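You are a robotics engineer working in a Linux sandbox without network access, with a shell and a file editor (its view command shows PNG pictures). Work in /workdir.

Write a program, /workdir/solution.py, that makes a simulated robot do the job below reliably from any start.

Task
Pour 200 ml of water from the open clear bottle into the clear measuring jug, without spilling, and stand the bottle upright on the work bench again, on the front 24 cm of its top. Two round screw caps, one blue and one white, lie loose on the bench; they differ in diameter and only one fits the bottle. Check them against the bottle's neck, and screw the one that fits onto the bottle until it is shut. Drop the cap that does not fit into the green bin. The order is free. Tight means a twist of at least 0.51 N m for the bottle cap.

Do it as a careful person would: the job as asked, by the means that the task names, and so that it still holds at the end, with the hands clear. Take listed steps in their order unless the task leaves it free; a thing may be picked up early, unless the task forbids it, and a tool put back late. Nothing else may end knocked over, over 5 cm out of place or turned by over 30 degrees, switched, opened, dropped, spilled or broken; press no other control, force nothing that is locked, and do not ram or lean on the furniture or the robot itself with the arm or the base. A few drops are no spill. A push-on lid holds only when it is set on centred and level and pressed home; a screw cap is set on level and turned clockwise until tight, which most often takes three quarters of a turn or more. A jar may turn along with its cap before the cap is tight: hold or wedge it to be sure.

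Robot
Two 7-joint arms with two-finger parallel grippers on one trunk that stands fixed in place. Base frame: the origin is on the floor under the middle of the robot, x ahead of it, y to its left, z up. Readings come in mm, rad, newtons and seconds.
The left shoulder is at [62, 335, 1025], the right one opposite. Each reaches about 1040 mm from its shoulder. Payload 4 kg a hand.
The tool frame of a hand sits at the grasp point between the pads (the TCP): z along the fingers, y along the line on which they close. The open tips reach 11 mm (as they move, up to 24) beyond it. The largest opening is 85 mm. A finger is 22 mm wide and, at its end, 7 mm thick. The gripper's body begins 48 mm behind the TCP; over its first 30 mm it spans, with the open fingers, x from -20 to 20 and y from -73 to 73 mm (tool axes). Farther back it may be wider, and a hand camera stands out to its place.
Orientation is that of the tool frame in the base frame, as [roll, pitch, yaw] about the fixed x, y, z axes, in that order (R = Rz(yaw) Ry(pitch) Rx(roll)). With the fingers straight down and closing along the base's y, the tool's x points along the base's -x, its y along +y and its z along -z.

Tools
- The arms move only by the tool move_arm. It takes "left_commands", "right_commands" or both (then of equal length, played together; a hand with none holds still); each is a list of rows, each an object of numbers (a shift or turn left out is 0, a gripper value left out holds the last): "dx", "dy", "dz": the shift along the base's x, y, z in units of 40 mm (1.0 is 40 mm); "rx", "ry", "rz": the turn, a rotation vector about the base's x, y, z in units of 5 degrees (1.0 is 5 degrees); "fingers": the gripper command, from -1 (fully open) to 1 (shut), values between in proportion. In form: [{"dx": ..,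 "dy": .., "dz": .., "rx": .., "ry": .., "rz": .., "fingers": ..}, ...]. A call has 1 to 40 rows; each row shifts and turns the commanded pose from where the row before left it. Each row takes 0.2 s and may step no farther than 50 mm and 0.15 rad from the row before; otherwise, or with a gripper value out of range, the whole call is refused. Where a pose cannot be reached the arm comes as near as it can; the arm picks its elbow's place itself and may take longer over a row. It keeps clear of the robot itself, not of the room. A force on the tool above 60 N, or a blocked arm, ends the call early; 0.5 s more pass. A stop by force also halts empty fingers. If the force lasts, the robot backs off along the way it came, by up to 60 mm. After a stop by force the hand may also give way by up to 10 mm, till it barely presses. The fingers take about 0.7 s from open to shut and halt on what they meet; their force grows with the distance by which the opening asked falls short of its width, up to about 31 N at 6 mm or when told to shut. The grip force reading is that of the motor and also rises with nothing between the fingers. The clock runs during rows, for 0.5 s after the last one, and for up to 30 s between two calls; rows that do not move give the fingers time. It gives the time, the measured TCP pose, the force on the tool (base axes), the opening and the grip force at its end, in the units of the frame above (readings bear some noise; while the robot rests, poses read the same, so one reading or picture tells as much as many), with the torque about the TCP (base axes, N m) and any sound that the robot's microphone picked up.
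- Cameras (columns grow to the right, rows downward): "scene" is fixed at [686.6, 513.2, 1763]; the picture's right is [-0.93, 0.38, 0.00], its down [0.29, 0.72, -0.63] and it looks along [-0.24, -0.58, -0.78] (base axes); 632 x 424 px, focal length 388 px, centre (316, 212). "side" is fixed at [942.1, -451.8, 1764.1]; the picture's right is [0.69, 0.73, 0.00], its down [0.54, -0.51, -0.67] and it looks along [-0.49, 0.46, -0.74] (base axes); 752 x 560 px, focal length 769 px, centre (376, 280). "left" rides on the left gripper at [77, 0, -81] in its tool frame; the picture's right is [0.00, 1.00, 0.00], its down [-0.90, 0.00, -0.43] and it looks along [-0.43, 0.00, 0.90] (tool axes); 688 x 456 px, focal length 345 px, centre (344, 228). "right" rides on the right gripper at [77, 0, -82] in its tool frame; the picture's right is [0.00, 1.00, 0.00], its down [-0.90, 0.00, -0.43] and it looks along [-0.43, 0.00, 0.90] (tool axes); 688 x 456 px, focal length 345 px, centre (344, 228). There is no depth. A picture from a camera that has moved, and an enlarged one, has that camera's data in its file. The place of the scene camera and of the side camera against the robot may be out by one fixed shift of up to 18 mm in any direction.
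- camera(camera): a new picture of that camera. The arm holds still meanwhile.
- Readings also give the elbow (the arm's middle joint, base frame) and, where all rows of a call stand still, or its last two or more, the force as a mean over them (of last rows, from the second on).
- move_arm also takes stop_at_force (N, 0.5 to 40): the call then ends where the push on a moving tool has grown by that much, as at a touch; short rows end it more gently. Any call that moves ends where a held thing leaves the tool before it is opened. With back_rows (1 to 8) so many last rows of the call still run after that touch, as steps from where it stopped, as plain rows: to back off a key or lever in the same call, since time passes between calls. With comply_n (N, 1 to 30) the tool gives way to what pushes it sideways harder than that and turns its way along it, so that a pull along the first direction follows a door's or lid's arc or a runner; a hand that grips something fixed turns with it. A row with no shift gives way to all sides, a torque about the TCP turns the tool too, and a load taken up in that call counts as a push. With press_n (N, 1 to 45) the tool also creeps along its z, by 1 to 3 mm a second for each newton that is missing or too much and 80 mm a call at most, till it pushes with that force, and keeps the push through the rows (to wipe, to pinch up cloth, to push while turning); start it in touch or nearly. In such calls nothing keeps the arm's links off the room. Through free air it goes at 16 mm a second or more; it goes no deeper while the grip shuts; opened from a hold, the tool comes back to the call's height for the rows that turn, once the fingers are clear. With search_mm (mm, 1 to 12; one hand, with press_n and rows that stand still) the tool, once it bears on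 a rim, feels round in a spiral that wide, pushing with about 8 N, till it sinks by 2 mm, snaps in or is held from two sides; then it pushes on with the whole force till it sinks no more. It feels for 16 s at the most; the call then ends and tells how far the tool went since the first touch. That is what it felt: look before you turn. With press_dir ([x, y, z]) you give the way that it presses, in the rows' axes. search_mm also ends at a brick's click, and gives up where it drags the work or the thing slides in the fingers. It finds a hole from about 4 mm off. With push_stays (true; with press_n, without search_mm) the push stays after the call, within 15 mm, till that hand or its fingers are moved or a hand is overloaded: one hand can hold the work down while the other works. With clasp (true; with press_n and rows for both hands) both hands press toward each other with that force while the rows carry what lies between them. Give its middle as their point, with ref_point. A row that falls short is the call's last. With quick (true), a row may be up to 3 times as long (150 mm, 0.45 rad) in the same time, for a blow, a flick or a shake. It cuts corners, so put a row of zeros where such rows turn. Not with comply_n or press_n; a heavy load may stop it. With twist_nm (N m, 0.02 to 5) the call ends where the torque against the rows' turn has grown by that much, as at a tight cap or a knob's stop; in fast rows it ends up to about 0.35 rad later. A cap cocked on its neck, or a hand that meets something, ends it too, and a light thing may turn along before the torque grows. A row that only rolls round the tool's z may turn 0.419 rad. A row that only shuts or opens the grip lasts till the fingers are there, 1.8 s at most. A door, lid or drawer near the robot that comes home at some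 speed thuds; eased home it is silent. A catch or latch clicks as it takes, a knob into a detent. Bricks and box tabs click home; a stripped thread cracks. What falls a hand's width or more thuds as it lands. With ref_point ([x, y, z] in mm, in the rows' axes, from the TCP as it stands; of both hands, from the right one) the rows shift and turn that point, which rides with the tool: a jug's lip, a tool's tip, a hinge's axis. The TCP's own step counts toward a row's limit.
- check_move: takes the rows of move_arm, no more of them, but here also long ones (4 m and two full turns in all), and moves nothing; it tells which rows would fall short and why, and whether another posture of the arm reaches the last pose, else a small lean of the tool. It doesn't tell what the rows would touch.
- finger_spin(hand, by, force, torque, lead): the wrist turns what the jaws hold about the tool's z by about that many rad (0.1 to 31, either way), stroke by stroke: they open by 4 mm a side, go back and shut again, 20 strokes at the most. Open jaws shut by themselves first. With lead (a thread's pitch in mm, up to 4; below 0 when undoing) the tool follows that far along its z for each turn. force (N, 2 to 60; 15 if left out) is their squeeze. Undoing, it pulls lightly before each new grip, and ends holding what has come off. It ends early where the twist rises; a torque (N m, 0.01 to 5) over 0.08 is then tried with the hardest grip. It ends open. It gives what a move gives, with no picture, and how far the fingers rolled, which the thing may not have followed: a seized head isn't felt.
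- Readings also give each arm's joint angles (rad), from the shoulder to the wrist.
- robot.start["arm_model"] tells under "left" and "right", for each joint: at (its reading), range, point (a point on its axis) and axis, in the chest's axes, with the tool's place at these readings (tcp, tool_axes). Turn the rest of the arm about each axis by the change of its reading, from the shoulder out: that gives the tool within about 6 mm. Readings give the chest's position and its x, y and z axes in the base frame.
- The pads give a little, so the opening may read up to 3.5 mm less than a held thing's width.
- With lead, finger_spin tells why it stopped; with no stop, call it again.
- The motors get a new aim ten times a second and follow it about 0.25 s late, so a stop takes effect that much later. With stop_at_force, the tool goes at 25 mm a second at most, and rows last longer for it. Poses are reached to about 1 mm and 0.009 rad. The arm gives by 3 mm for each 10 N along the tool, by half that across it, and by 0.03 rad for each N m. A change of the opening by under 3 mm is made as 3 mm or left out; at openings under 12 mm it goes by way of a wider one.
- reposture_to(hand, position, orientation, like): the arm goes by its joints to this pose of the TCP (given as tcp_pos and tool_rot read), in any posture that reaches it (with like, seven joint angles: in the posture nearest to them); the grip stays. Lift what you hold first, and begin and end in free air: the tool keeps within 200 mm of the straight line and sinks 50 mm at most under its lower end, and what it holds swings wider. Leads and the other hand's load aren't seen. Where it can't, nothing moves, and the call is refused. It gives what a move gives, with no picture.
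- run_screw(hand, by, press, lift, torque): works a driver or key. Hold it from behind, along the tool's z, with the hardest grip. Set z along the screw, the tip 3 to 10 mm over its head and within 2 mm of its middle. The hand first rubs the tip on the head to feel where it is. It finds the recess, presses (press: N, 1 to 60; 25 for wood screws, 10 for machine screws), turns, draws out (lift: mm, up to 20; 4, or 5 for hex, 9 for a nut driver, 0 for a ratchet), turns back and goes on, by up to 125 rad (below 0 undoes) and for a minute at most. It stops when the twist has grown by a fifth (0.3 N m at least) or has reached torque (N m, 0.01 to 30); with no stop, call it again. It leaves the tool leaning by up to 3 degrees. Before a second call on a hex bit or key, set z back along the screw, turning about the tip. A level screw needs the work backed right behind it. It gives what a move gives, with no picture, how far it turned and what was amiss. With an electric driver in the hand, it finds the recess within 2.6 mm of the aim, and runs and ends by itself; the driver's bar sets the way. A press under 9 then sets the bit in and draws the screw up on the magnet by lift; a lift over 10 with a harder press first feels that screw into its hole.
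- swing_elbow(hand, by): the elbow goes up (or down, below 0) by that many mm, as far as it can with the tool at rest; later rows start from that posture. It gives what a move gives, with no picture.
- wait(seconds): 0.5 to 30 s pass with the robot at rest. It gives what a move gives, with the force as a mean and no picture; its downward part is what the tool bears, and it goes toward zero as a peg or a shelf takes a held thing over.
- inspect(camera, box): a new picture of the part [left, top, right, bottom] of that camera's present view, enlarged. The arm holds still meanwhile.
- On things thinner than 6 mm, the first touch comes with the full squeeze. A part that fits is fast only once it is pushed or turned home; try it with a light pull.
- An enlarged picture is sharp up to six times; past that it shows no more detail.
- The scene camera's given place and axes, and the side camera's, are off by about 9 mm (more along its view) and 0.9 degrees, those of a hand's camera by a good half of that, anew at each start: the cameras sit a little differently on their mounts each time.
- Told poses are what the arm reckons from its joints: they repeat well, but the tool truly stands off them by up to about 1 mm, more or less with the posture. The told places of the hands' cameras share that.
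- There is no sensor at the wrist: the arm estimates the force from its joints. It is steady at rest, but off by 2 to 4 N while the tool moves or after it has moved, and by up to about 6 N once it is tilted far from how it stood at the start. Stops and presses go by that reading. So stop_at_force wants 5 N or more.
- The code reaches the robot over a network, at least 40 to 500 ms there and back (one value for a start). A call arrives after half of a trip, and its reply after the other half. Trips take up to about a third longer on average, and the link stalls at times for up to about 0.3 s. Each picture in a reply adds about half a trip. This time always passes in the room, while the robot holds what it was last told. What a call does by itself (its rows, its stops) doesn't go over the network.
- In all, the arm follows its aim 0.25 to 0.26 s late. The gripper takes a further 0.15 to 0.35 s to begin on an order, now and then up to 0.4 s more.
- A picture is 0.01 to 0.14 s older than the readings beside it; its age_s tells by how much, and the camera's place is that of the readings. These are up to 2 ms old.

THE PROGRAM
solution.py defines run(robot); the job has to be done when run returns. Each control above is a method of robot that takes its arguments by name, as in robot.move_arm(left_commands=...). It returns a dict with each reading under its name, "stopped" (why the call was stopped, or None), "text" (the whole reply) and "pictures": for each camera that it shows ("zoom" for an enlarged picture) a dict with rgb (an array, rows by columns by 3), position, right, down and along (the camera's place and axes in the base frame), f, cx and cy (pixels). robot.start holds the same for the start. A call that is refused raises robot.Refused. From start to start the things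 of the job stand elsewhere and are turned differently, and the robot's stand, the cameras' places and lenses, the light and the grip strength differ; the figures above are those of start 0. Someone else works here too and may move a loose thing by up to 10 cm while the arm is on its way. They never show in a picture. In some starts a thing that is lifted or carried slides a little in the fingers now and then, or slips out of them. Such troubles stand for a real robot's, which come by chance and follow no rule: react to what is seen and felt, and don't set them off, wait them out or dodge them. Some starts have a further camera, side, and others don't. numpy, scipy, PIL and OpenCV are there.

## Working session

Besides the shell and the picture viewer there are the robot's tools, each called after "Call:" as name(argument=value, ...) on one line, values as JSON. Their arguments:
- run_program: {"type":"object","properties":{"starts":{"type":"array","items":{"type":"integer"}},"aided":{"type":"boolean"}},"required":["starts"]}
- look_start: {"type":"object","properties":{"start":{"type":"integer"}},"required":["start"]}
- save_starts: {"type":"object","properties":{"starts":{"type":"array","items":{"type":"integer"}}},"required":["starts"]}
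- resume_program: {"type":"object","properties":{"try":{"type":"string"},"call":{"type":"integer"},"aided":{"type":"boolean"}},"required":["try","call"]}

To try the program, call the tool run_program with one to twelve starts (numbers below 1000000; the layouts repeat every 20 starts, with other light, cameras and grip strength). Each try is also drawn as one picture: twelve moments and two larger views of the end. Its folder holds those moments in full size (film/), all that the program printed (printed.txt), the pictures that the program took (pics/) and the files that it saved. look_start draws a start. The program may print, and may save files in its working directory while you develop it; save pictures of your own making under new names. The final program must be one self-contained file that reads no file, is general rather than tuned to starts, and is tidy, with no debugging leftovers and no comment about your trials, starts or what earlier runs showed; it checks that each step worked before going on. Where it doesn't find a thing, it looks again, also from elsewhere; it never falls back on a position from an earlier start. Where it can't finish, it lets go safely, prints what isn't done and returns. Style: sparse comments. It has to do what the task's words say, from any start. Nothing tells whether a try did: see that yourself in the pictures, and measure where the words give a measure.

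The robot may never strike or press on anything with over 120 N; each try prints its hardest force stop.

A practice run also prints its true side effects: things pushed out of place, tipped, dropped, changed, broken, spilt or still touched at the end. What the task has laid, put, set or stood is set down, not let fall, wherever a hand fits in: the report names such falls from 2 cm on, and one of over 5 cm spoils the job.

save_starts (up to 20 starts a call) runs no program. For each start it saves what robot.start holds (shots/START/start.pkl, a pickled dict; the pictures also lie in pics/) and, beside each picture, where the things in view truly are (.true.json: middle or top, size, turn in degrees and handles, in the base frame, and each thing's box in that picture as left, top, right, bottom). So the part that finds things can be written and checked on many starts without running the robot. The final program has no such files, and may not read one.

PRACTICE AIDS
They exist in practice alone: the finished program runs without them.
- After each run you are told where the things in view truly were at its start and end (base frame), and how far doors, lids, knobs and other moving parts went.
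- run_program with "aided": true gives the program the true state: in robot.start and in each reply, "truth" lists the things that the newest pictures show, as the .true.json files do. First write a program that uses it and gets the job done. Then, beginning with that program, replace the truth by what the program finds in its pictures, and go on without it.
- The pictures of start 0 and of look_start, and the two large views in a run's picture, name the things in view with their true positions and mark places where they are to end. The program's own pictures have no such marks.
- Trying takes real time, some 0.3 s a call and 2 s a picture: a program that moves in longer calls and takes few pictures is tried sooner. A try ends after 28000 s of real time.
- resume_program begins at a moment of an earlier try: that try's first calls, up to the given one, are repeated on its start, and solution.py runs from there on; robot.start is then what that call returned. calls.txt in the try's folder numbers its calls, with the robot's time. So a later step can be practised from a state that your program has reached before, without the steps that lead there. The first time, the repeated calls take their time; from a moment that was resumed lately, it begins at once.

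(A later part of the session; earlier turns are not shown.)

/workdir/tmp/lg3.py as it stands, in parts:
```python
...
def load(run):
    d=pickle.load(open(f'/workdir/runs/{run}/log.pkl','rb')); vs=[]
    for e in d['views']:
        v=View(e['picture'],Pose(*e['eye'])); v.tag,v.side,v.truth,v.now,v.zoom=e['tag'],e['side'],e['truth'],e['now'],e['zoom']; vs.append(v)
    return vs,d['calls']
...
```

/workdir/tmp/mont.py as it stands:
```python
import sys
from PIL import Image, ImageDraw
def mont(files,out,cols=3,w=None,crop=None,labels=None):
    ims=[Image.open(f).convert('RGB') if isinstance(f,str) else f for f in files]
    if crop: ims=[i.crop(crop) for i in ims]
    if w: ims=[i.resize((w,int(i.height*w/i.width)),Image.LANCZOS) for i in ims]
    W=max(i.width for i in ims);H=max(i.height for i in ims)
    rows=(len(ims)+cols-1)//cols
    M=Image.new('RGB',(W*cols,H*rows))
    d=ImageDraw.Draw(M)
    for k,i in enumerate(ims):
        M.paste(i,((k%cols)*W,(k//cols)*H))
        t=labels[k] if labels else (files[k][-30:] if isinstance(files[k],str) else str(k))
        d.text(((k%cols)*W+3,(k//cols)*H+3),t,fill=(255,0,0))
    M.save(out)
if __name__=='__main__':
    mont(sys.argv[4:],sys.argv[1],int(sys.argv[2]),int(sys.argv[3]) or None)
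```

View /workdir/tmp/m1.png

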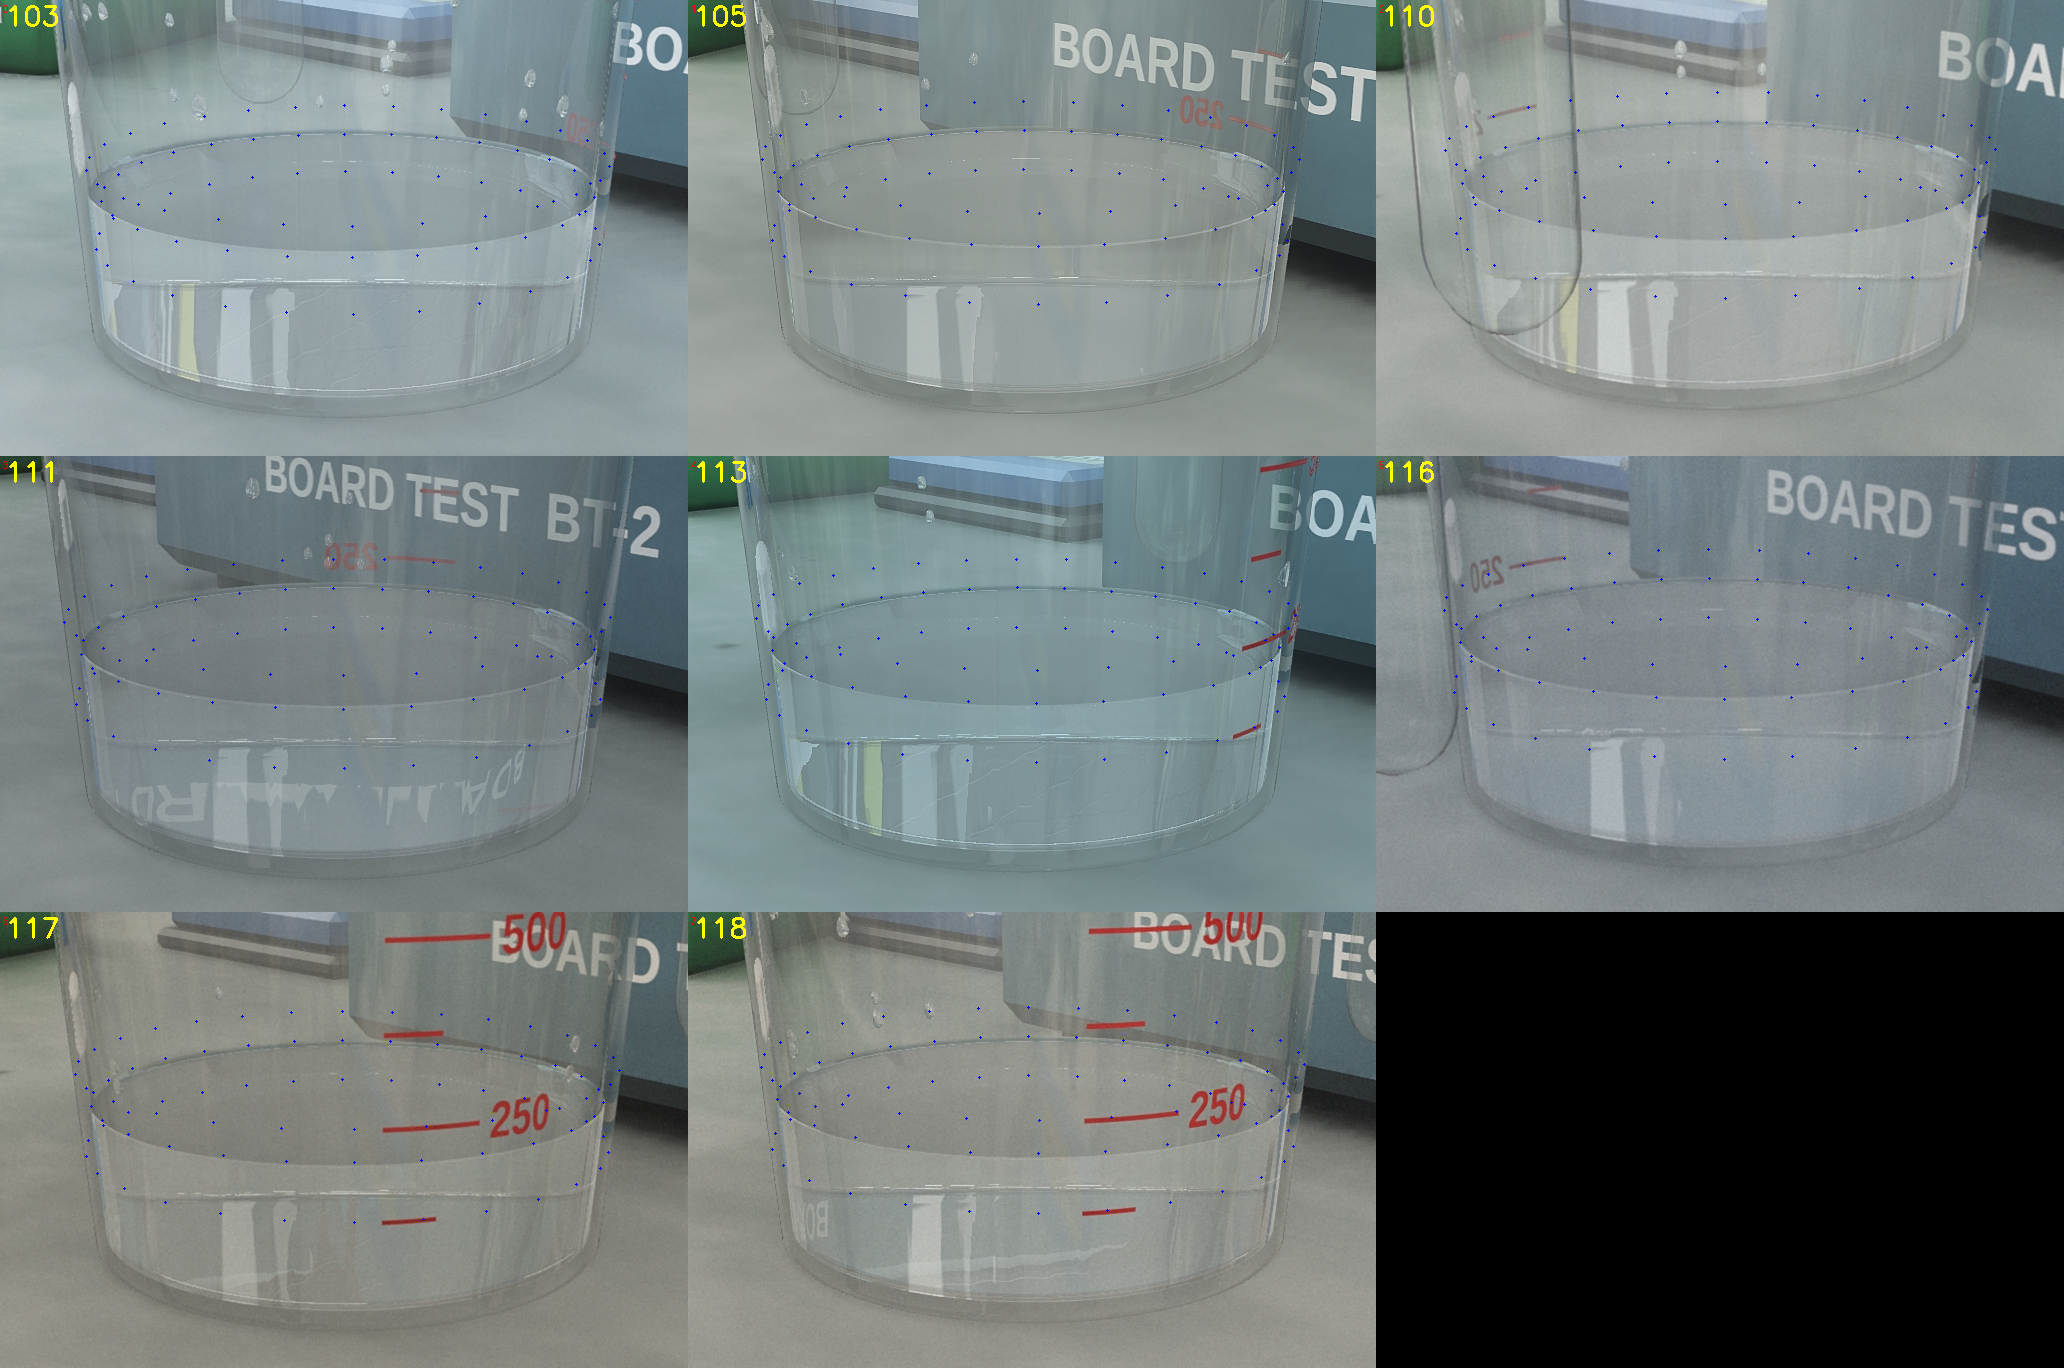

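Call:
run_program(starts=[200,201,202,204,206,207,208,209])

```text
start 200: the program ran to its end; ended at 464 s after 238 calls; force stops 0; side effects: none; picture: runs/020_start200/film.png
truly, at the start (base frame, mm): water bottle middle [589.0, -1.0, 979.0], turned 41.0 degrees; measuring jug middle [587.0, -279.0, 952.0], turned -86.0 degrees; bench front edge top [500.0, -100.0, 880.0], turned 180.0 degrees; canister cap middle [480.0, -80.0, 888.0], turned 180.0 degrees; passed bin middle [657.0, 162.0, 910.0], turned 44.0 degrees; bottle cap middle [480.0, 120.0, 888.0], turned 180.0 degrees
truly, at the end (base frame, mm): water bottle middle [487.0, 301.0, 979.0], turned 21.0 degrees; measuring jug middle [587.0, -279.0, 952.0], turned -86.0 degrees; bench front edge top [500.0, -100.0, 880.0], turned 180.0 degrees; canister cap middle [658.0, 162.0, 892.0], turned 179.0 degrees; passed bin middle [657.0, 162.0, 910.0], turned 44.0 degrees; bottle cap middle [487.0, 301.0, 1073.0], turned -56.0 degrees; tester power switch middle [697.0, -390.0, 966.0], turned to 0.0 degrees (shut 0.0, open 90.0); green start button middle [695.0, -210.0, 961.0], slid to -0.0 (shut 0.0, open 4.0); rework bin middle [730.0, 335.0, 910.0], turned 180.0 degrees; test probes middle [842.0, -297.0, 960.0], slid to -0.0 (shut 0.0, open 3.0)
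truly, parts that move: yellow read button slides from 0 (shut) to 4 (open) mm: -0 at the start, -0 to -0 on the way, -0 at the end; green start button slides from 0 (shut) to 4 (open) mm: -0 at the start, -0 to -0 on the way, -0 at the end; tester power switch turns from 0 (shut) to 90 (open) degrees: 0 at the start, 0 to 0 on the way, 0 at the end; tester lid turns from 0 (shut) to 100 (open) degrees: 100 at the start, 100 to 100 on the way, 100 at the end; test probes slides from 0 (shut) to 3 (open) mm: -0 at the start, -0 to -0 on the way, -0 at the end
The collar of the neck is 41 mm wide: the blue cap (41 mm) fits, the white cap (48 mm) does not.
Poured 202 ml.
The job is done.

start 201: the program ran to its end; ended at 439 s after 237 calls; force stops 0; side effects: none; picture: runs/020_start201/film.png
truly, at the start (base frame, mm): water bottle middle [642.0, -76.0, 979.0], turned 180.0 degrees; measuring jug middle [614.0, -323.0, 952.0], turned 165.0 degrees; bench front edge top [550.0, -150.0, 880.0], turned 180.0 degrees; canister cap middle [530.0, -130.0, 888.0], turned 180.0 degrees; passed bin middle [780.0, 150.0, 910.0], turned 180.0 degrees; bottle cap middle [530.0, 70.0, 888.0], turned 180.0 degrees
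truly, at the end (base frame, mm): water bottle middle [536.0, 257.0, 979.0], turned 115.0 degrees; measuring jug middle [614.0, -323.0, 952.0], turned 165.0 degrees; bench front edge top [550.0, -150.0, 880.0], turned 180.0 degrees; canister cap middle [800.0, 148.0, 892.0], turned -79.0 degrees; passed bin middle [780.0, 150.0, 910.0], turned 180.0 degrees; bottle cap middle [536.0, 257.0, 1074.0], turned -61.0 degrees; tester power switch middle [747.0, -440.0, 966.0], turned to 0.0 degrees (shut 0.0, open 90.0); green start button middle [745.0, -260.0, 961.0], slid to -0.0 (shut 0.0, open 4.0)
truly, parts that move: yellow read button slides from 0 (shut) to 4 (open) mm: -0 at the start, -0 to -0 on the way, -0 at the end; green start button slides from 0 (shut) to 4 (open) mm: -0 at the start, -0 to -0 on the way, -0 at the end; tester power switch turns from 0 (shut) to 90 (open) degrees: 0 at the start, 0 to 0 on the way, 0 at the end; tester lid turns from 0 (shut) to 100 (open) degrees: 100 at the start, 100 to 100 on the way, 100 at the end
The collar of the neck is 42 mm wide: the blue cap (41 mm) fits, the white cap (48 mm) does not.
Poured 197 ml.
The job is done.

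start 202: the program ran to its end; ended at 503 s after 232 calls; force stops 0; side effects: none; picture: runs/020_start202/film.png
truly, at the start (base frame, mm): water bottle middle [585.0, 54.0, 979.0], turned 40.0 degrees; measuring jug middle [558.0, -213.0, 952.0], turned 11.0 degrees; bench front edge top [500.0, -100.0, 880.0], turned 180.0 degrees; canister cap middle [480.0, -80.0, 888.0], turned 180.0 degrees; passed bin middle [730.0, 200.0, 910.0], turned 180.0 degrees; bottle cap middle [480.0, 120.0, 888.0], turned 180.0 degrees; green start button middle [695.0, -210.0, 961.0], slid to -0.0 (shut 0.0, open 4.0)
truly, at the end (base frame, mm): water bottle middle [488.0, 300.0, 979.0], turned 30.0 degrees; measuring jug middle [558.0, -213.0, 952.0], turned 11.0 degrees; bench front edge top [500.0, -100.0, 880.0], turned 180.0 degrees; canister cap middle [754.0, 197.0, 892.0], turned 138.0 degrees; passed bin middle [730.0, 200.0, 910.0], turned 180.0 degrees; bottle cap middle [488.0, 300.0, 1073.0], turned -53.0 degrees; tester power switch middle [697.0, -390.0, 966.0], turned to 0.0 degrees (shut 0.0, open 90.0); green start button middle [695.0, -210.0, 961.0], slid to -0.0 (shut 0.0, open 4.0); rework bin middle [730.0, 335.0, 910.0], turned 180.0 degrees; test probes middle [842.0, -297.0, 960.0], slid to -0.0 (shut 0.0, open 3.0)
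truly, parts that move: green start button slides from 0 (shut) to 4 (open) mm: -0 at the start, -0 to -0 on the way, -0 at the end; yellow read button slides from 0 (shut) to 4 (open) mm: -0 at the start, -0 to -0 on the way, -0 at the end; tester power switch turns from 0 (shut) to 90 (open) degrees: 0 at the start, 0 to 0 on the way, 0 at the end; tester lid turns from 0 (shut) to 100 (open) degrees: 100 at the start, 100 to 100 on the way, 100 at the end; test probes slides from 0 (shut) to 3 (open) mm: -0 at the start, -0 to -0 on the way, -0 at the end
The collar of the neck is 41 mm wide: the blue cap (41 mm) fits, the white cap (48 mm) does not.
Poured 206 ml.
The job is done.

start 204: the program ran to its end; ended at 446 s after 234 calls; force stops 0; side effects: none; picture: runs/020_start204/film.png
truly, at the start (base frame, mm): water bottle middle [569.0, -88.0, 979.0], turned -80.0 degrees; measuring jug middle [581.0, -302.0, 952.0], turned -74.0 degrees; bench front edge top [500.0, -100.0, 880.0], turned 180.0 degrees; canister cap middle [480.0, -80.0, 888.0], turned 180.0 degrees; passed bin middle [693.0, 186.0, 910.0], turned 176.0 degrees; bottle cap middle [480.0, 120.0, 888.0], turned 180.0 degrees
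truly, at the end (base frame, mm): water bottle middle [485.0, 301.0, 979.0], turned -89.0 degrees; measuring jug middle [581.0, -302.0, 952.0], turned -74.0 degrees; bench front edge top [500.0, -100.0, 880.0], turned 180.0 degrees; canister cap middle [674.0, 184.0, 892.0], turned 137.0 degrees; passed bin middle [693.0, 186.0, 910.0], turned 176.0 degrees; bottle cap middle [485.0, 301.0, 1074.0], turned -47.0 degrees; tester power switch middle [697.0, -390.0, 966.0], turned to 0.0 degrees (shut 0.0, open 90.0); green start button middle [695.0, -210.0, 961.0], slid to -0.0 (shut 0.0, open 4.0); rework bin middle [730.0, 335.0, 910.0], turned 180.0 degrees; test probes middle [842.0, -297.0, 960.0], slid to -0.0 (shut 0.0, open 3.0)
truly, parts that move: yellow read button slides from 0 (shut) to 4 (open) mm: -0 at the start, -0 to -0 on the way, -0 at the end; green start button slides from 0 (shut) to 4 (open) mm: -0 at the start, -0 to -0 on the way, -0 at the end; tester power switch turns from 0 (shut) to 90 (open) degrees: 0 at the start, 0 to 0 on the way, 0 at the end; tester lid turns from 0 (shut) to 100 (open) degrees: 100 at the start, 100 to 100 on the way, 100 at the end; test probes slides from 0 (shut) to 3 (open) mm: -0 at the start, -0 to -0 on the way, -0 at the end
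The collar of the neck is 42 mm wide: the blue cap (41 mm) fits, the white cap (48 mm) does not.
Poured 206 ml.
The job is done.

start 206: the program ran to its end; ended at 415 s after 244 calls; force stops 0; side effects: none; picture: runs/020_start206/film.png
truly, at the start (base frame, mm): water bottle middle [584.0, -74.0, 979.0], turned 177.0 degrees; measuring jug middle [559.0, -263.0, 952.0], turned 95.0 degrees; bench front edge top [500.0, -100.0, 880.0], turned 180.0 degrees; canister cap middle [480.0, -80.0, 888.0], turned 180.0 degrees; passed bin middle [703.0, 172.0, 910.0], turned 35.0 degrees; bottle cap middle [480.0, 120.0, 888.0], turned 180.0 degrees
truly, at the end (base frame, mm): water bottle middle [486.0, 298.0, 979.0], turned 147.0 degrees; measuring jug middle [559.0, -263.0, 952.0], turned 95.0 degrees; bench front edge top [500.0, -100.0, 880.0], turned 180.0 degrees; canister cap middle [714.0, 184.0, 892.0], turned 179.0 degrees; passed bin middle [703.0, 172.0, 910.0], turned 35.0 degrees; bottle cap middle [486.0, 298.0, 1073.0], turned -56.0 degrees; tester power switch middle [697.0, -390.0, 966.0], turned to 0.0 degrees (shut 0.0, open 90.0); green start button middle [695.0, -210.0, 961.0], slid to -0.0 (shut 0.0, open 4.0); rework bin middle [730.0, 335.0, 910.0], turned 180.0 degrees; test probes middle [842.0, -297.0, 960.0], slid to -0.0 (shut 0.0, open 3.0)
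truly, parts that move: yellow read button slides from 0 (shut) to 4 (open) mm: -0 at the start, -0 to -0 on the way, -0 at the end; green start button slides from 0 (shut) to 4 (open) mm: -0 at the start, -0 to -0 on the way, -0 at the end; tester power switch turns from 0 (shut) to 90 (open) degrees: 0 at the start, 0 to 0 on the way, 0 at the end; tester lid turns from 0 (shut) to 100 (open) degrees: 100 at the start, 100 to 100 on the way, 100 at the end; test probes slides from 0 (shut) to 3 (open) mm: -0 at the start, -0 to -0 on the way, -0 at the end
The collar of the neck is 41 mm wide: the blue cap (41 mm) fits, the white cap (48 mm) does not.
Poured 200 ml.
The job is done.

start 207: the program ran to its end; ended at 550 s after 310 calls; force stops 0; side effects: none; picture: runs/020_start207/film.png
truly, at the start (base frame, mm): water bottle middle [603.0, 61.0, 979.0], turned -133.0 degrees; measuring jug middle [545.0, -200.0, 952.0], turned 180.0 degrees; bench front edge top [500.0, -100.0, 880.0], turned 180.0 degrees; canister cap middle [480.0, -80.0, 888.0], turned 180.0 degrees; passed bin middle [730.0, 200.0, 910.0], turned 180.0 degrees; bottle cap middle [480.0, 120.0, 888.0], turned 180.0 degrees; green start button middle [695.0, -210.0, 961.0], slid to -0.0 (shut 0.0, open 4.0)
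truly, at the end (base frame, mm): water bottle middle [483.0, 302.0, 979.0], turned -153.0 degrees; measuring jug middle [545.0, -200.0, 952.0], turned 180.0 degrees; bench front edge top [500.0, -100.0, 880.0], turned 180.0 degrees; canister cap middle [739.0, 210.0, 892.0], turned -57.0 degrees; passed bin middle [702.0, 208.0, 910.0], turned 180.0 degrees; bottle cap middle [483.0, 302.0, 1073.0], turned -54.0 degrees; tester power switch middle [697.0, -390.0, 966.0], turned to 0.0 degrees (shut 0.0, open 90.0); green start button middle [695.0, -210.0, 961.0], slid to -0.0 (shut 0.0, open 4.0); rework bin middle [730.0, 335.0, 910.0], turned 180.0 degrees
truly, parts that move: green start button slides from 0 (shut) to 4 (open) mm: -0 at the start, -0 to -0 on the way, -0 at the end; yellow read button slides from 0 (shut) to 4 (open) mm: -0 at the start, -0 to -0 on the way, -0 at the end; tester power switch turns from 0 (shut) to 90 (open) degrees: 0 at the start, 0 to 0 on the way, 0 at the end; tester lid turns from 0 (shut) to 100 (open) degrees: 100 at the start, 100 to 100 on the way, 100 at the end; test probes slides from 0 (shut) to 3 (open) mm: -0 at the start, -0 to -0 on the way, -0 at the end
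The collar of the neck is 42 mm wide: the blue cap (41 mm) fits, the white cap (48 mm) does not.
Poured 203 ml.
Trouble: the white cap has slipped out of the hand.
The job is done.

start 208: the program ran to its end; ended at 394 s after 238 calls; force stops 0; side effects: none; picture: runs/020_start208/film.png
truly, at the start (base frame, mm): water bottle middle [557.0, -32.0, 979.0], turned -93.0 degrees; measuring jug middle [580.0, -299.0, 952.0], turned 61.0 degrees; bench front edge top [500.0, -150.0, 880.0], turned 180.0 degrees; canister cap middle [480.0, -130.0, 888.0], turned 180.0 degrees; passed bin middle [691.0, 106.0, 910.0], turned 79.0 degrees; bottle cap middle [480.0, 70.0, 888.0], turned 180.0 degrees
truly, at the end (base frame, mm): water bottle middle [487.0, 259.0, 979.0], turned -103.0 degrees; measuring jug middle [580.0, -299.0, 952.0], turned 61.0 degrees; bench front edge top [500.0, -150.0, 880.0], turned 180.0 degrees; canister cap middle [692.0, 106.0, 892.0], turned 178.0 degrees; passed bin middle [691.0, 106.0, 910.0], turned 79.0 degrees; bottle cap middle [487.0, 259.0, 1073.0], turned -53.0 degrees; tester power switch middle [697.0, -440.0, 966.0], turned to 0.0 degrees (shut 0.0, open 90.0); green start button middle [695.0, -260.0, 961.0], slid to -0.0 (shut 0.0, open 4.0)
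truly, parts that move: yellow read button slides from 0 (shut) to 4 (open) mm: -0 at the start, -0 to -0 on the way, -0 at the end; green start button slides from 0 (shut) to 4 (open) mm: -0 at the start, -0 to -0 on the way, -0 at the end; tester power switch turns from 0 (shut) to 90 (open) degrees: 0 at the start, 0 to 0 on the way, 0 at the end; tester lid turns from 0 (shut) to 100 (open) degrees: 100 at the start, 100 to 100 on the way, 100 at the end
The collar of the neck is 42 mm wide: the blue cap (41 mm) fits, the white cap (48 mm) does not.
Poured 198 ml.
The job is done.

start 209: the program ran to its end; ended at 397 s after 237 calls; force stops 0; side effects: none; picture: runs/020_start209/film.png
truly, at the start (base frame, mm): water bottle middle [621.0, -65.0, 979.0], turned 66.0 degrees; measuring jug middle [578.0, -277.0, 952.0], turned 171.0 degrees; bench front edge top [550.0, -100.0, 880.0], turned 180.0 degrees; canister cap middle [530.0, -80.0, 888.0], turned 180.0 degrees; passed bin middle [684.0, 149.0, 910.0], turned -86.0 degrees; bottle cap middle [530.0, 120.0, 888.0], turned 180.0 degrees
truly, at the end (base frame, mm): water bottle middle [536.0, 340.0, 979.0], turned 50.0 degrees; measuring jug middle [578.0, -277.0, 952.0], turned 171.0 degrees; bench front edge top [550.0, -100.0, 880.0], turned 180.0 degrees; canister cap middle [684.0, 148.0, 892.0], turned 174.0 degrees; passed bin middle [684.0, 149.0, 910.0], turned -86.0 degrees; bottle cap middle [536.0, 340.0, 1073.0], turned -58.0 degrees; tester power switch middle [747.0, -390.0, 966.0], turned to 0.0 degrees (shut 0.0, open 90.0); green start button middle [745.0, -210.0, 961.0], slid to -0.0 (shut 0.0, open 4.0)
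truly, parts that move: yellow read button slides from 0 (shut) to 4 (open) mm: -0 at the start, -0 to -0 on the way, -0 at the end; green start button slides from 0 (shut) to 4 (open) mm: -0 at the start, -0 to -0 on the way, -0 at the end; tester power switch turns from 0 (shut) to 90 (open) degrees: 0 at the start, 0 to 0 on the way, 0 at the end; tester lid turns from 0 (shut) to 100 (open) degrees: 100 at the start, 100 to 100 on the way, 100 at the end
The collar of the neck is 42 mm wide: the blue cap (41 mm) fits, the white cap (48 mm) does not.
Poured 202 ml.
The job is done.
```

```bash
cd /workdir/tmp && python3 chk.py 020; ls ../runs/020_start207/film; tail -n +196 ../runs/020_start207/calls.txt | awk '{printf "%s:%s:%s ", $1,$2,$4}'
```

```text
200 0.62 [-0.34 -7.89  1.67] 197 ['Poured 202 ml.', 'The job is done.']
201 0.58 [-4.26 -1.91 -4.6 ] 192 ['Poured 197 ml.', 'The job is done.']
202 0.56 [-6.15  2.71 -4.85] 205 ['Poured 206 ml.', 'The job is done.']
204 0.54 [ 0.92  2.33 -3.1 ] 206 ['Poured 206 ml.', 'The job is done.']
206 0.52 [-1.31 -5.    2.  ] 198 ['Poured 200 ml.', 'The job is done.']
207 0.51 [-0.24 -3.25 -1.38] 202 ['Poured 203 ml.', 'Trouble: the white cap has slipped out of the hand.', 'The job is done.']
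208 0.52 [-4.18  2.47  2.18] 198 ['Poured 198 ml.', 'The job is done.']
209 0.53 [-4.2   1.5   2.05] 198 ['Poured 202 ml.', 'The job is done.']
00_0s.png
01_25s.png
02_71s.png
03_106s.png
04_127s.png
05_158s.png
06_189s.png
07_246s.png
08_296s.png
09_394s.png
10_464s.png
11_550s.png
196:357.1:check_move 197:359.2:move_arm 198:360.6:move_arm 199:361.2:check_move 200:364.1:move_arm 201:365.2:wait 202:365.4:camera 203:368.9:move_arm 204:370.1:wait 205:370.2:camera 206:373.7:move_arm 207:375.0:wait 208:375.2:camera 209:377.9:move_arm 210:379.1:wait 211:379.2:camera 212:381.9:move_arm 213:384.1:move_arm 214:387.0:move_arm 215:388.8:check_move 216:393.6:move_arm 217:394.4:move_arm 218:396.1:move_arm 219:397.2:move_arm 220:397.4:check_move 221:400.1:move_arm 222:401.1:move_arm 223:401.3:check_move 224:402.2:move_arm 225:403.5:move_arm 226:404.8:wait 227:405.0:camera 228:405.3:check_move 229:405.6:check_move 230:411.0:move_arm 231:412.2:wait 232:412.4:camera 233:412.7:check_move 234:415.2:move_arm 235:416.4:wait 236:416.6:camera 237:416.9:check_move 238:419.7:move_arm 239:420.9:wait 240:421.1:camera 241:421.4:check_move 242:423.9:move_arm 243:425.1:wait 244:425.3:camera 245:425.6:check_move 246:427.5:move_arm 247:427.7:check_move 248:428.6:move_arm 249:440.2:reposture_to 250:441.1:move_arm 251:442.3:wait 252:442.5:camera 253:442.8:check_move 254:443.0:check_move 255:448.4:move_arm 256:449.6:wait 257:449.8:camera 258:450.1:check_move 259:452.6:move_arm 260:453.8:wait 261:454.0:camera 262:454.2:check_move 263:456.9:move_arm 264:458.1:wait 265:458.3:camera 266:458.6:check_move 267:461.2:move_arm 268:462.4:wait 269:462.5:camera 270:462.8:check_move 271:464.5:move_arm 272:484.3:check_move 273:486.6:move_arm 274:487.8:wait 275:488.1:camera 276:491.9:move_arm 277:493.1:wait 278:493.2:camera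 279:497.1:move_arm 280:498.3:wait 281:498.5:camera 282:501.2:move_arm 283:502.4:wait 284:502.6:camera 285:505.6:move_arm 286:508.1:move_arm 287:510.9:move_arm 288:512.7:check_move 289:519.6:move_arm 290:520.8:wait 291:521.0:camera 292:524.3:move_arm 293:525.5:wait 294:525.6:camera 295:529.0:move_arm 296:530.2:wait 297:530.4:camera 298:533.1:move_arm 299:534.3:wait 300:534.6:camera 301:537.2:move_arm 302:538.5:move_arm 303:541.6:move_arm 304:543.0:move_arm 305:544.1:wait 306:544.3:camera 307:544.7:check_move 308:548.4:move_arm 309:549.6:wait 310:549.8:camera 
```

View /workdir/runs/020_start207/film.png

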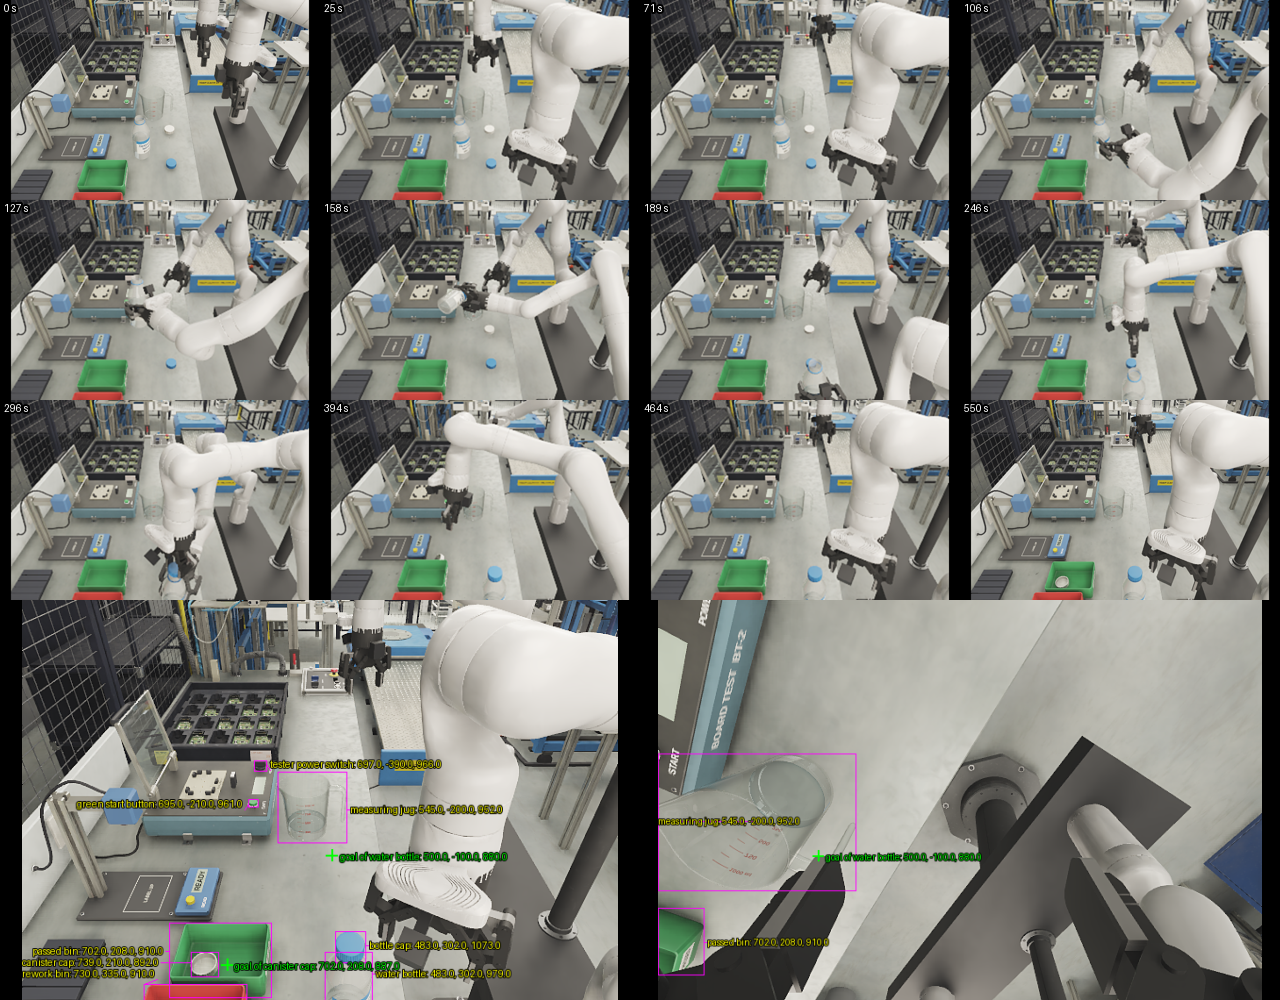

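View /workdir/tmp/m1.png

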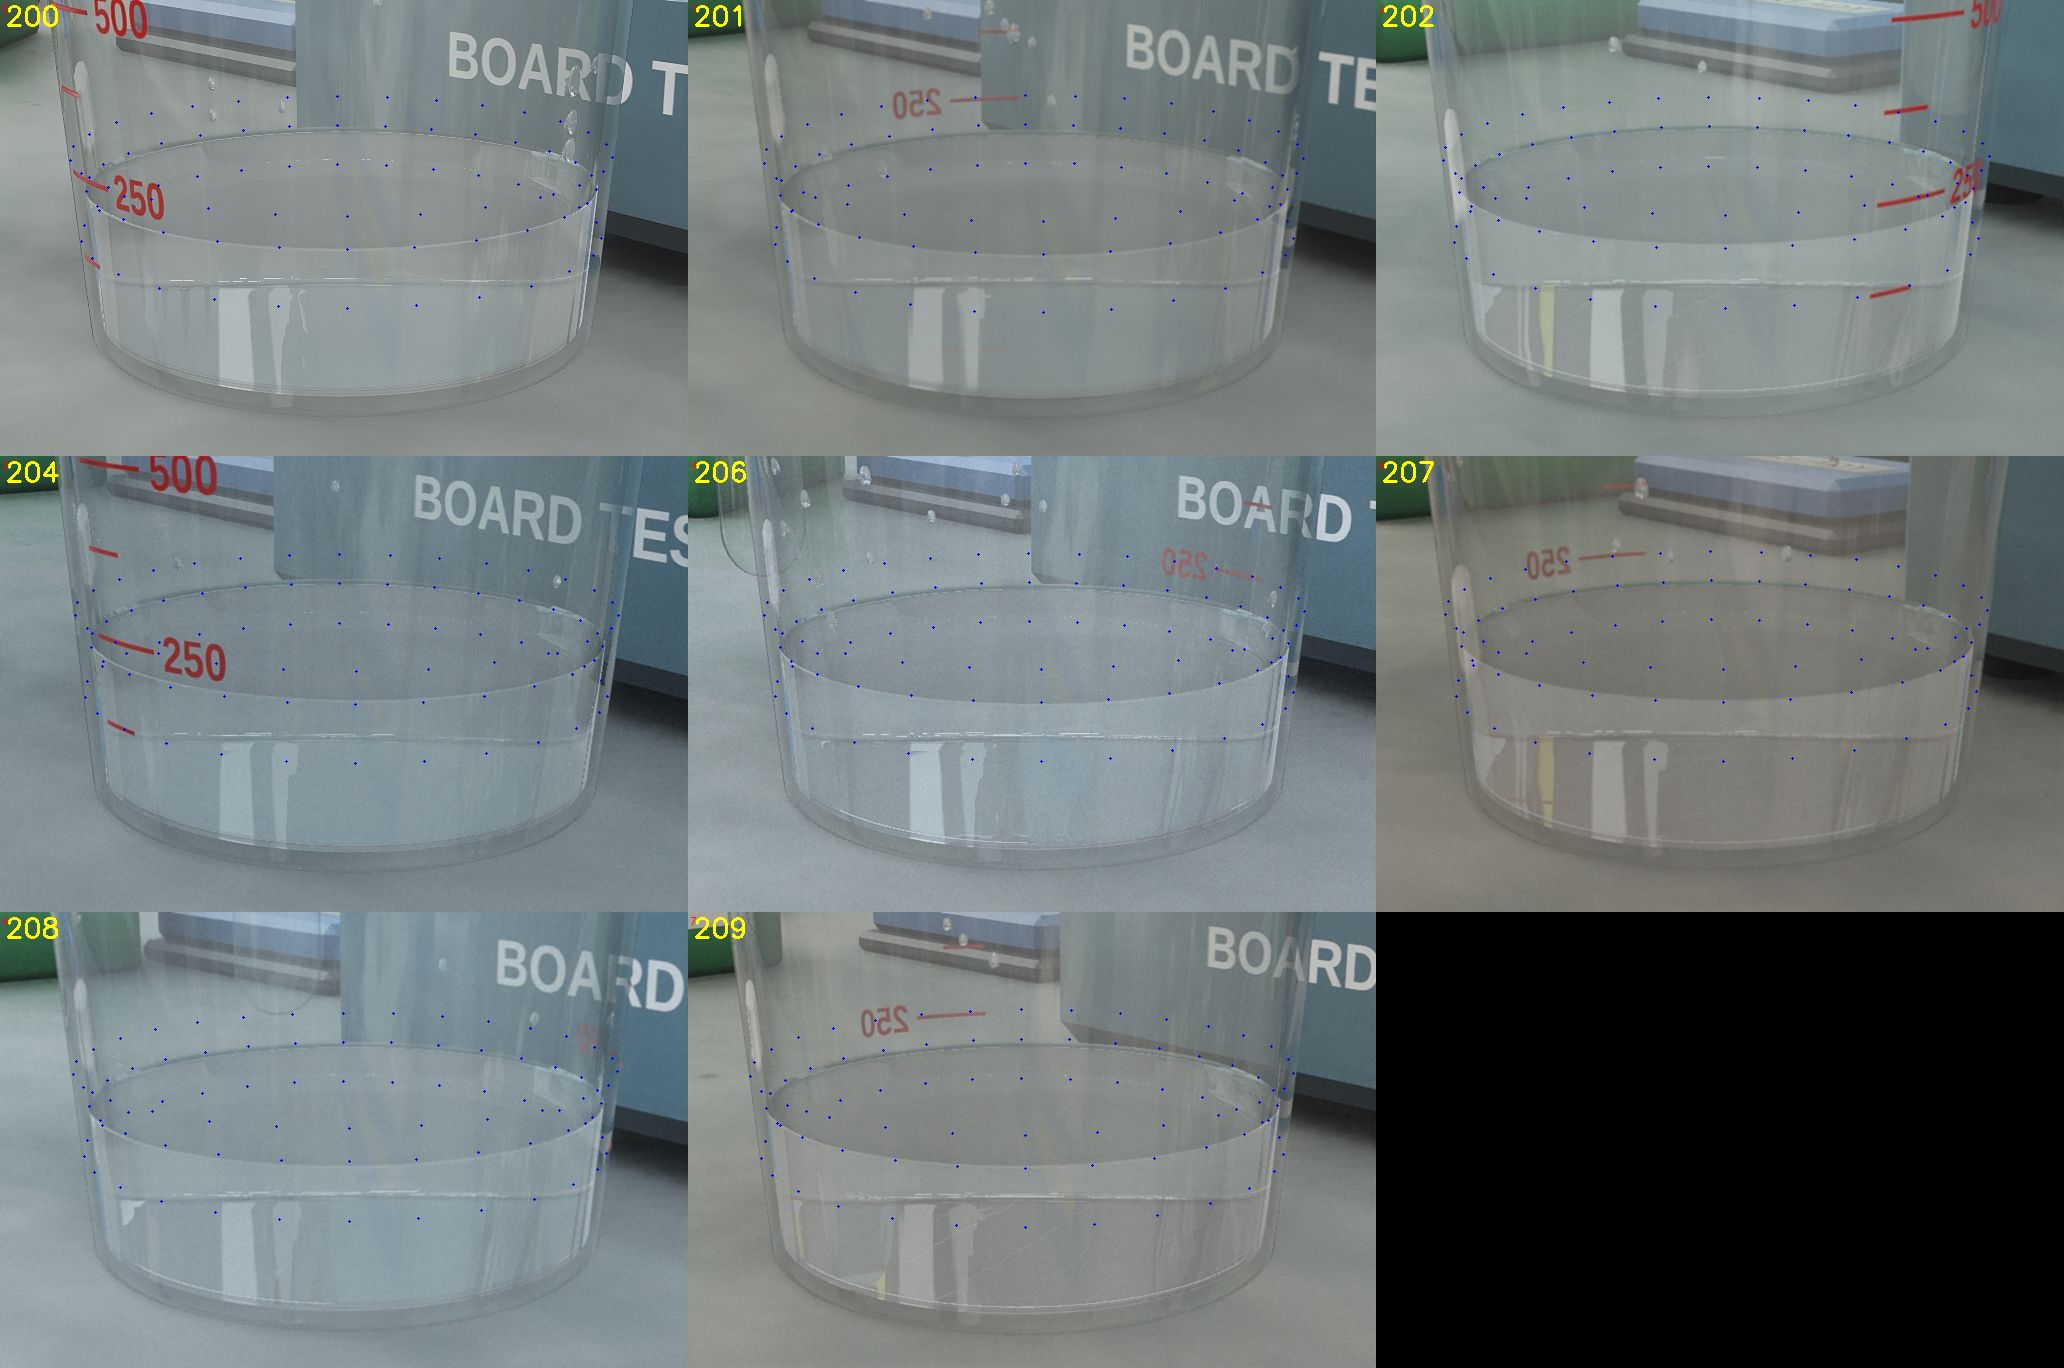

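```bash
cd /workdir/tmp && python3 - <<'E'
from lg3 import *
for run in ('018_start20','018_start24','018_start29'):
    vs,calls=load(run)
    for c in calls:
        if c[0]=='finger_spin':
            r=c[4]; print(run, r['stopped'], r['fingers rolled'], r['strokes'], {k:v for k,v in r.items() if 'twist' in k or 'torque' in k or k=='sound'})
print(r['text'][:900])
E
```

```text
018_start20 the twist at the wrist rose to the torque asked for 4.433 4 {'left_ft_torque': [0.1, -0.08, 0.0], 'right_ft_torque': [-0.73, 0.07, 0.16]}
018_start20 the twist at the wrist rose to the torque asked for 0.017 2 {'left_ft_torque': [0.05, -0.36, 0.08], 'right_ft_torque': [-0.66, 0.02, 0.23]}
018_start24 the twist at the wrist rose to the torque asked for 4.433 4 {'left_ft_torque': [0.13, 0.15, 0.0], 'right_ft_torque': [-0.03, -0.01, 0.1]}
018_start24 the twist at the wrist rose to the torque asked for 0.017 2 {'left_ft_torque': [0.15, 0.08, 0.01], 'right_ft_torque': [-0.05, -0.13, 0.27]}
018_start29 the twist at the wrist rose to the torque asked for 4.59 4 {'left_ft_torque': [0.08, 0.12, -0.01], 'right_ft_torque': [0.03, -0.34, -0.4]}
018_start29 the twist at the wrist rose to the torque asked for 0.017 2 {'left_ft_torque': [-0.17, -0.06, -0.03], 'right_ft_torque': [0.21, -0.3, -0.22]}
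time_s: 397.0
left_tcp_pos: [537.7, 338.6, 1089.6]
left_tool_rot: [-3.14, 0.026, 0.171]
left_ft_force: [-0.5, 0.4, 0.1]
left_mean force: [-0.45, 0.48, 0.03]
left_ft_torque: [-0.17, -0.06, -0.03]
left_grip_width: 61.6
left_finger_force: 0.1
left_joint angles: [0.353, 0.454, 0.641, 1.201, -0.262, 1.593, 0.066]
left_elbow: [238.0, 271.1, 1401.0]
right_tcp_pos: [537.6, 338.0, 965.6]
right_tool_rot: [3.135, -1.396, 1.141]
right_ft_force: [-0.7, 1.9, -1.4]
right_mean force: [-0.66, 1.94, -1.33]
right_ft_torque: [0.21, -0.3, -0.22]
right_grip_width: 68.8
right_finger_force: 28.5
right_joint angles: [0.682, 0.963, -0.269, 1.566, 0.37, -0.733, -0.002]
right_elbow: [330.9, -116.9, 1265.9]
chest position: [-0.1, 0.1, 1024.8]
chest axes: [[1.0, 0.0, 0.0], [0.0, 1.0, 0.0], [0.0, 0.0, 1.0]]
fingers rolled: 0.017
strokes: 2
stopped: the twist at the wrist rose to the torque asked for
```

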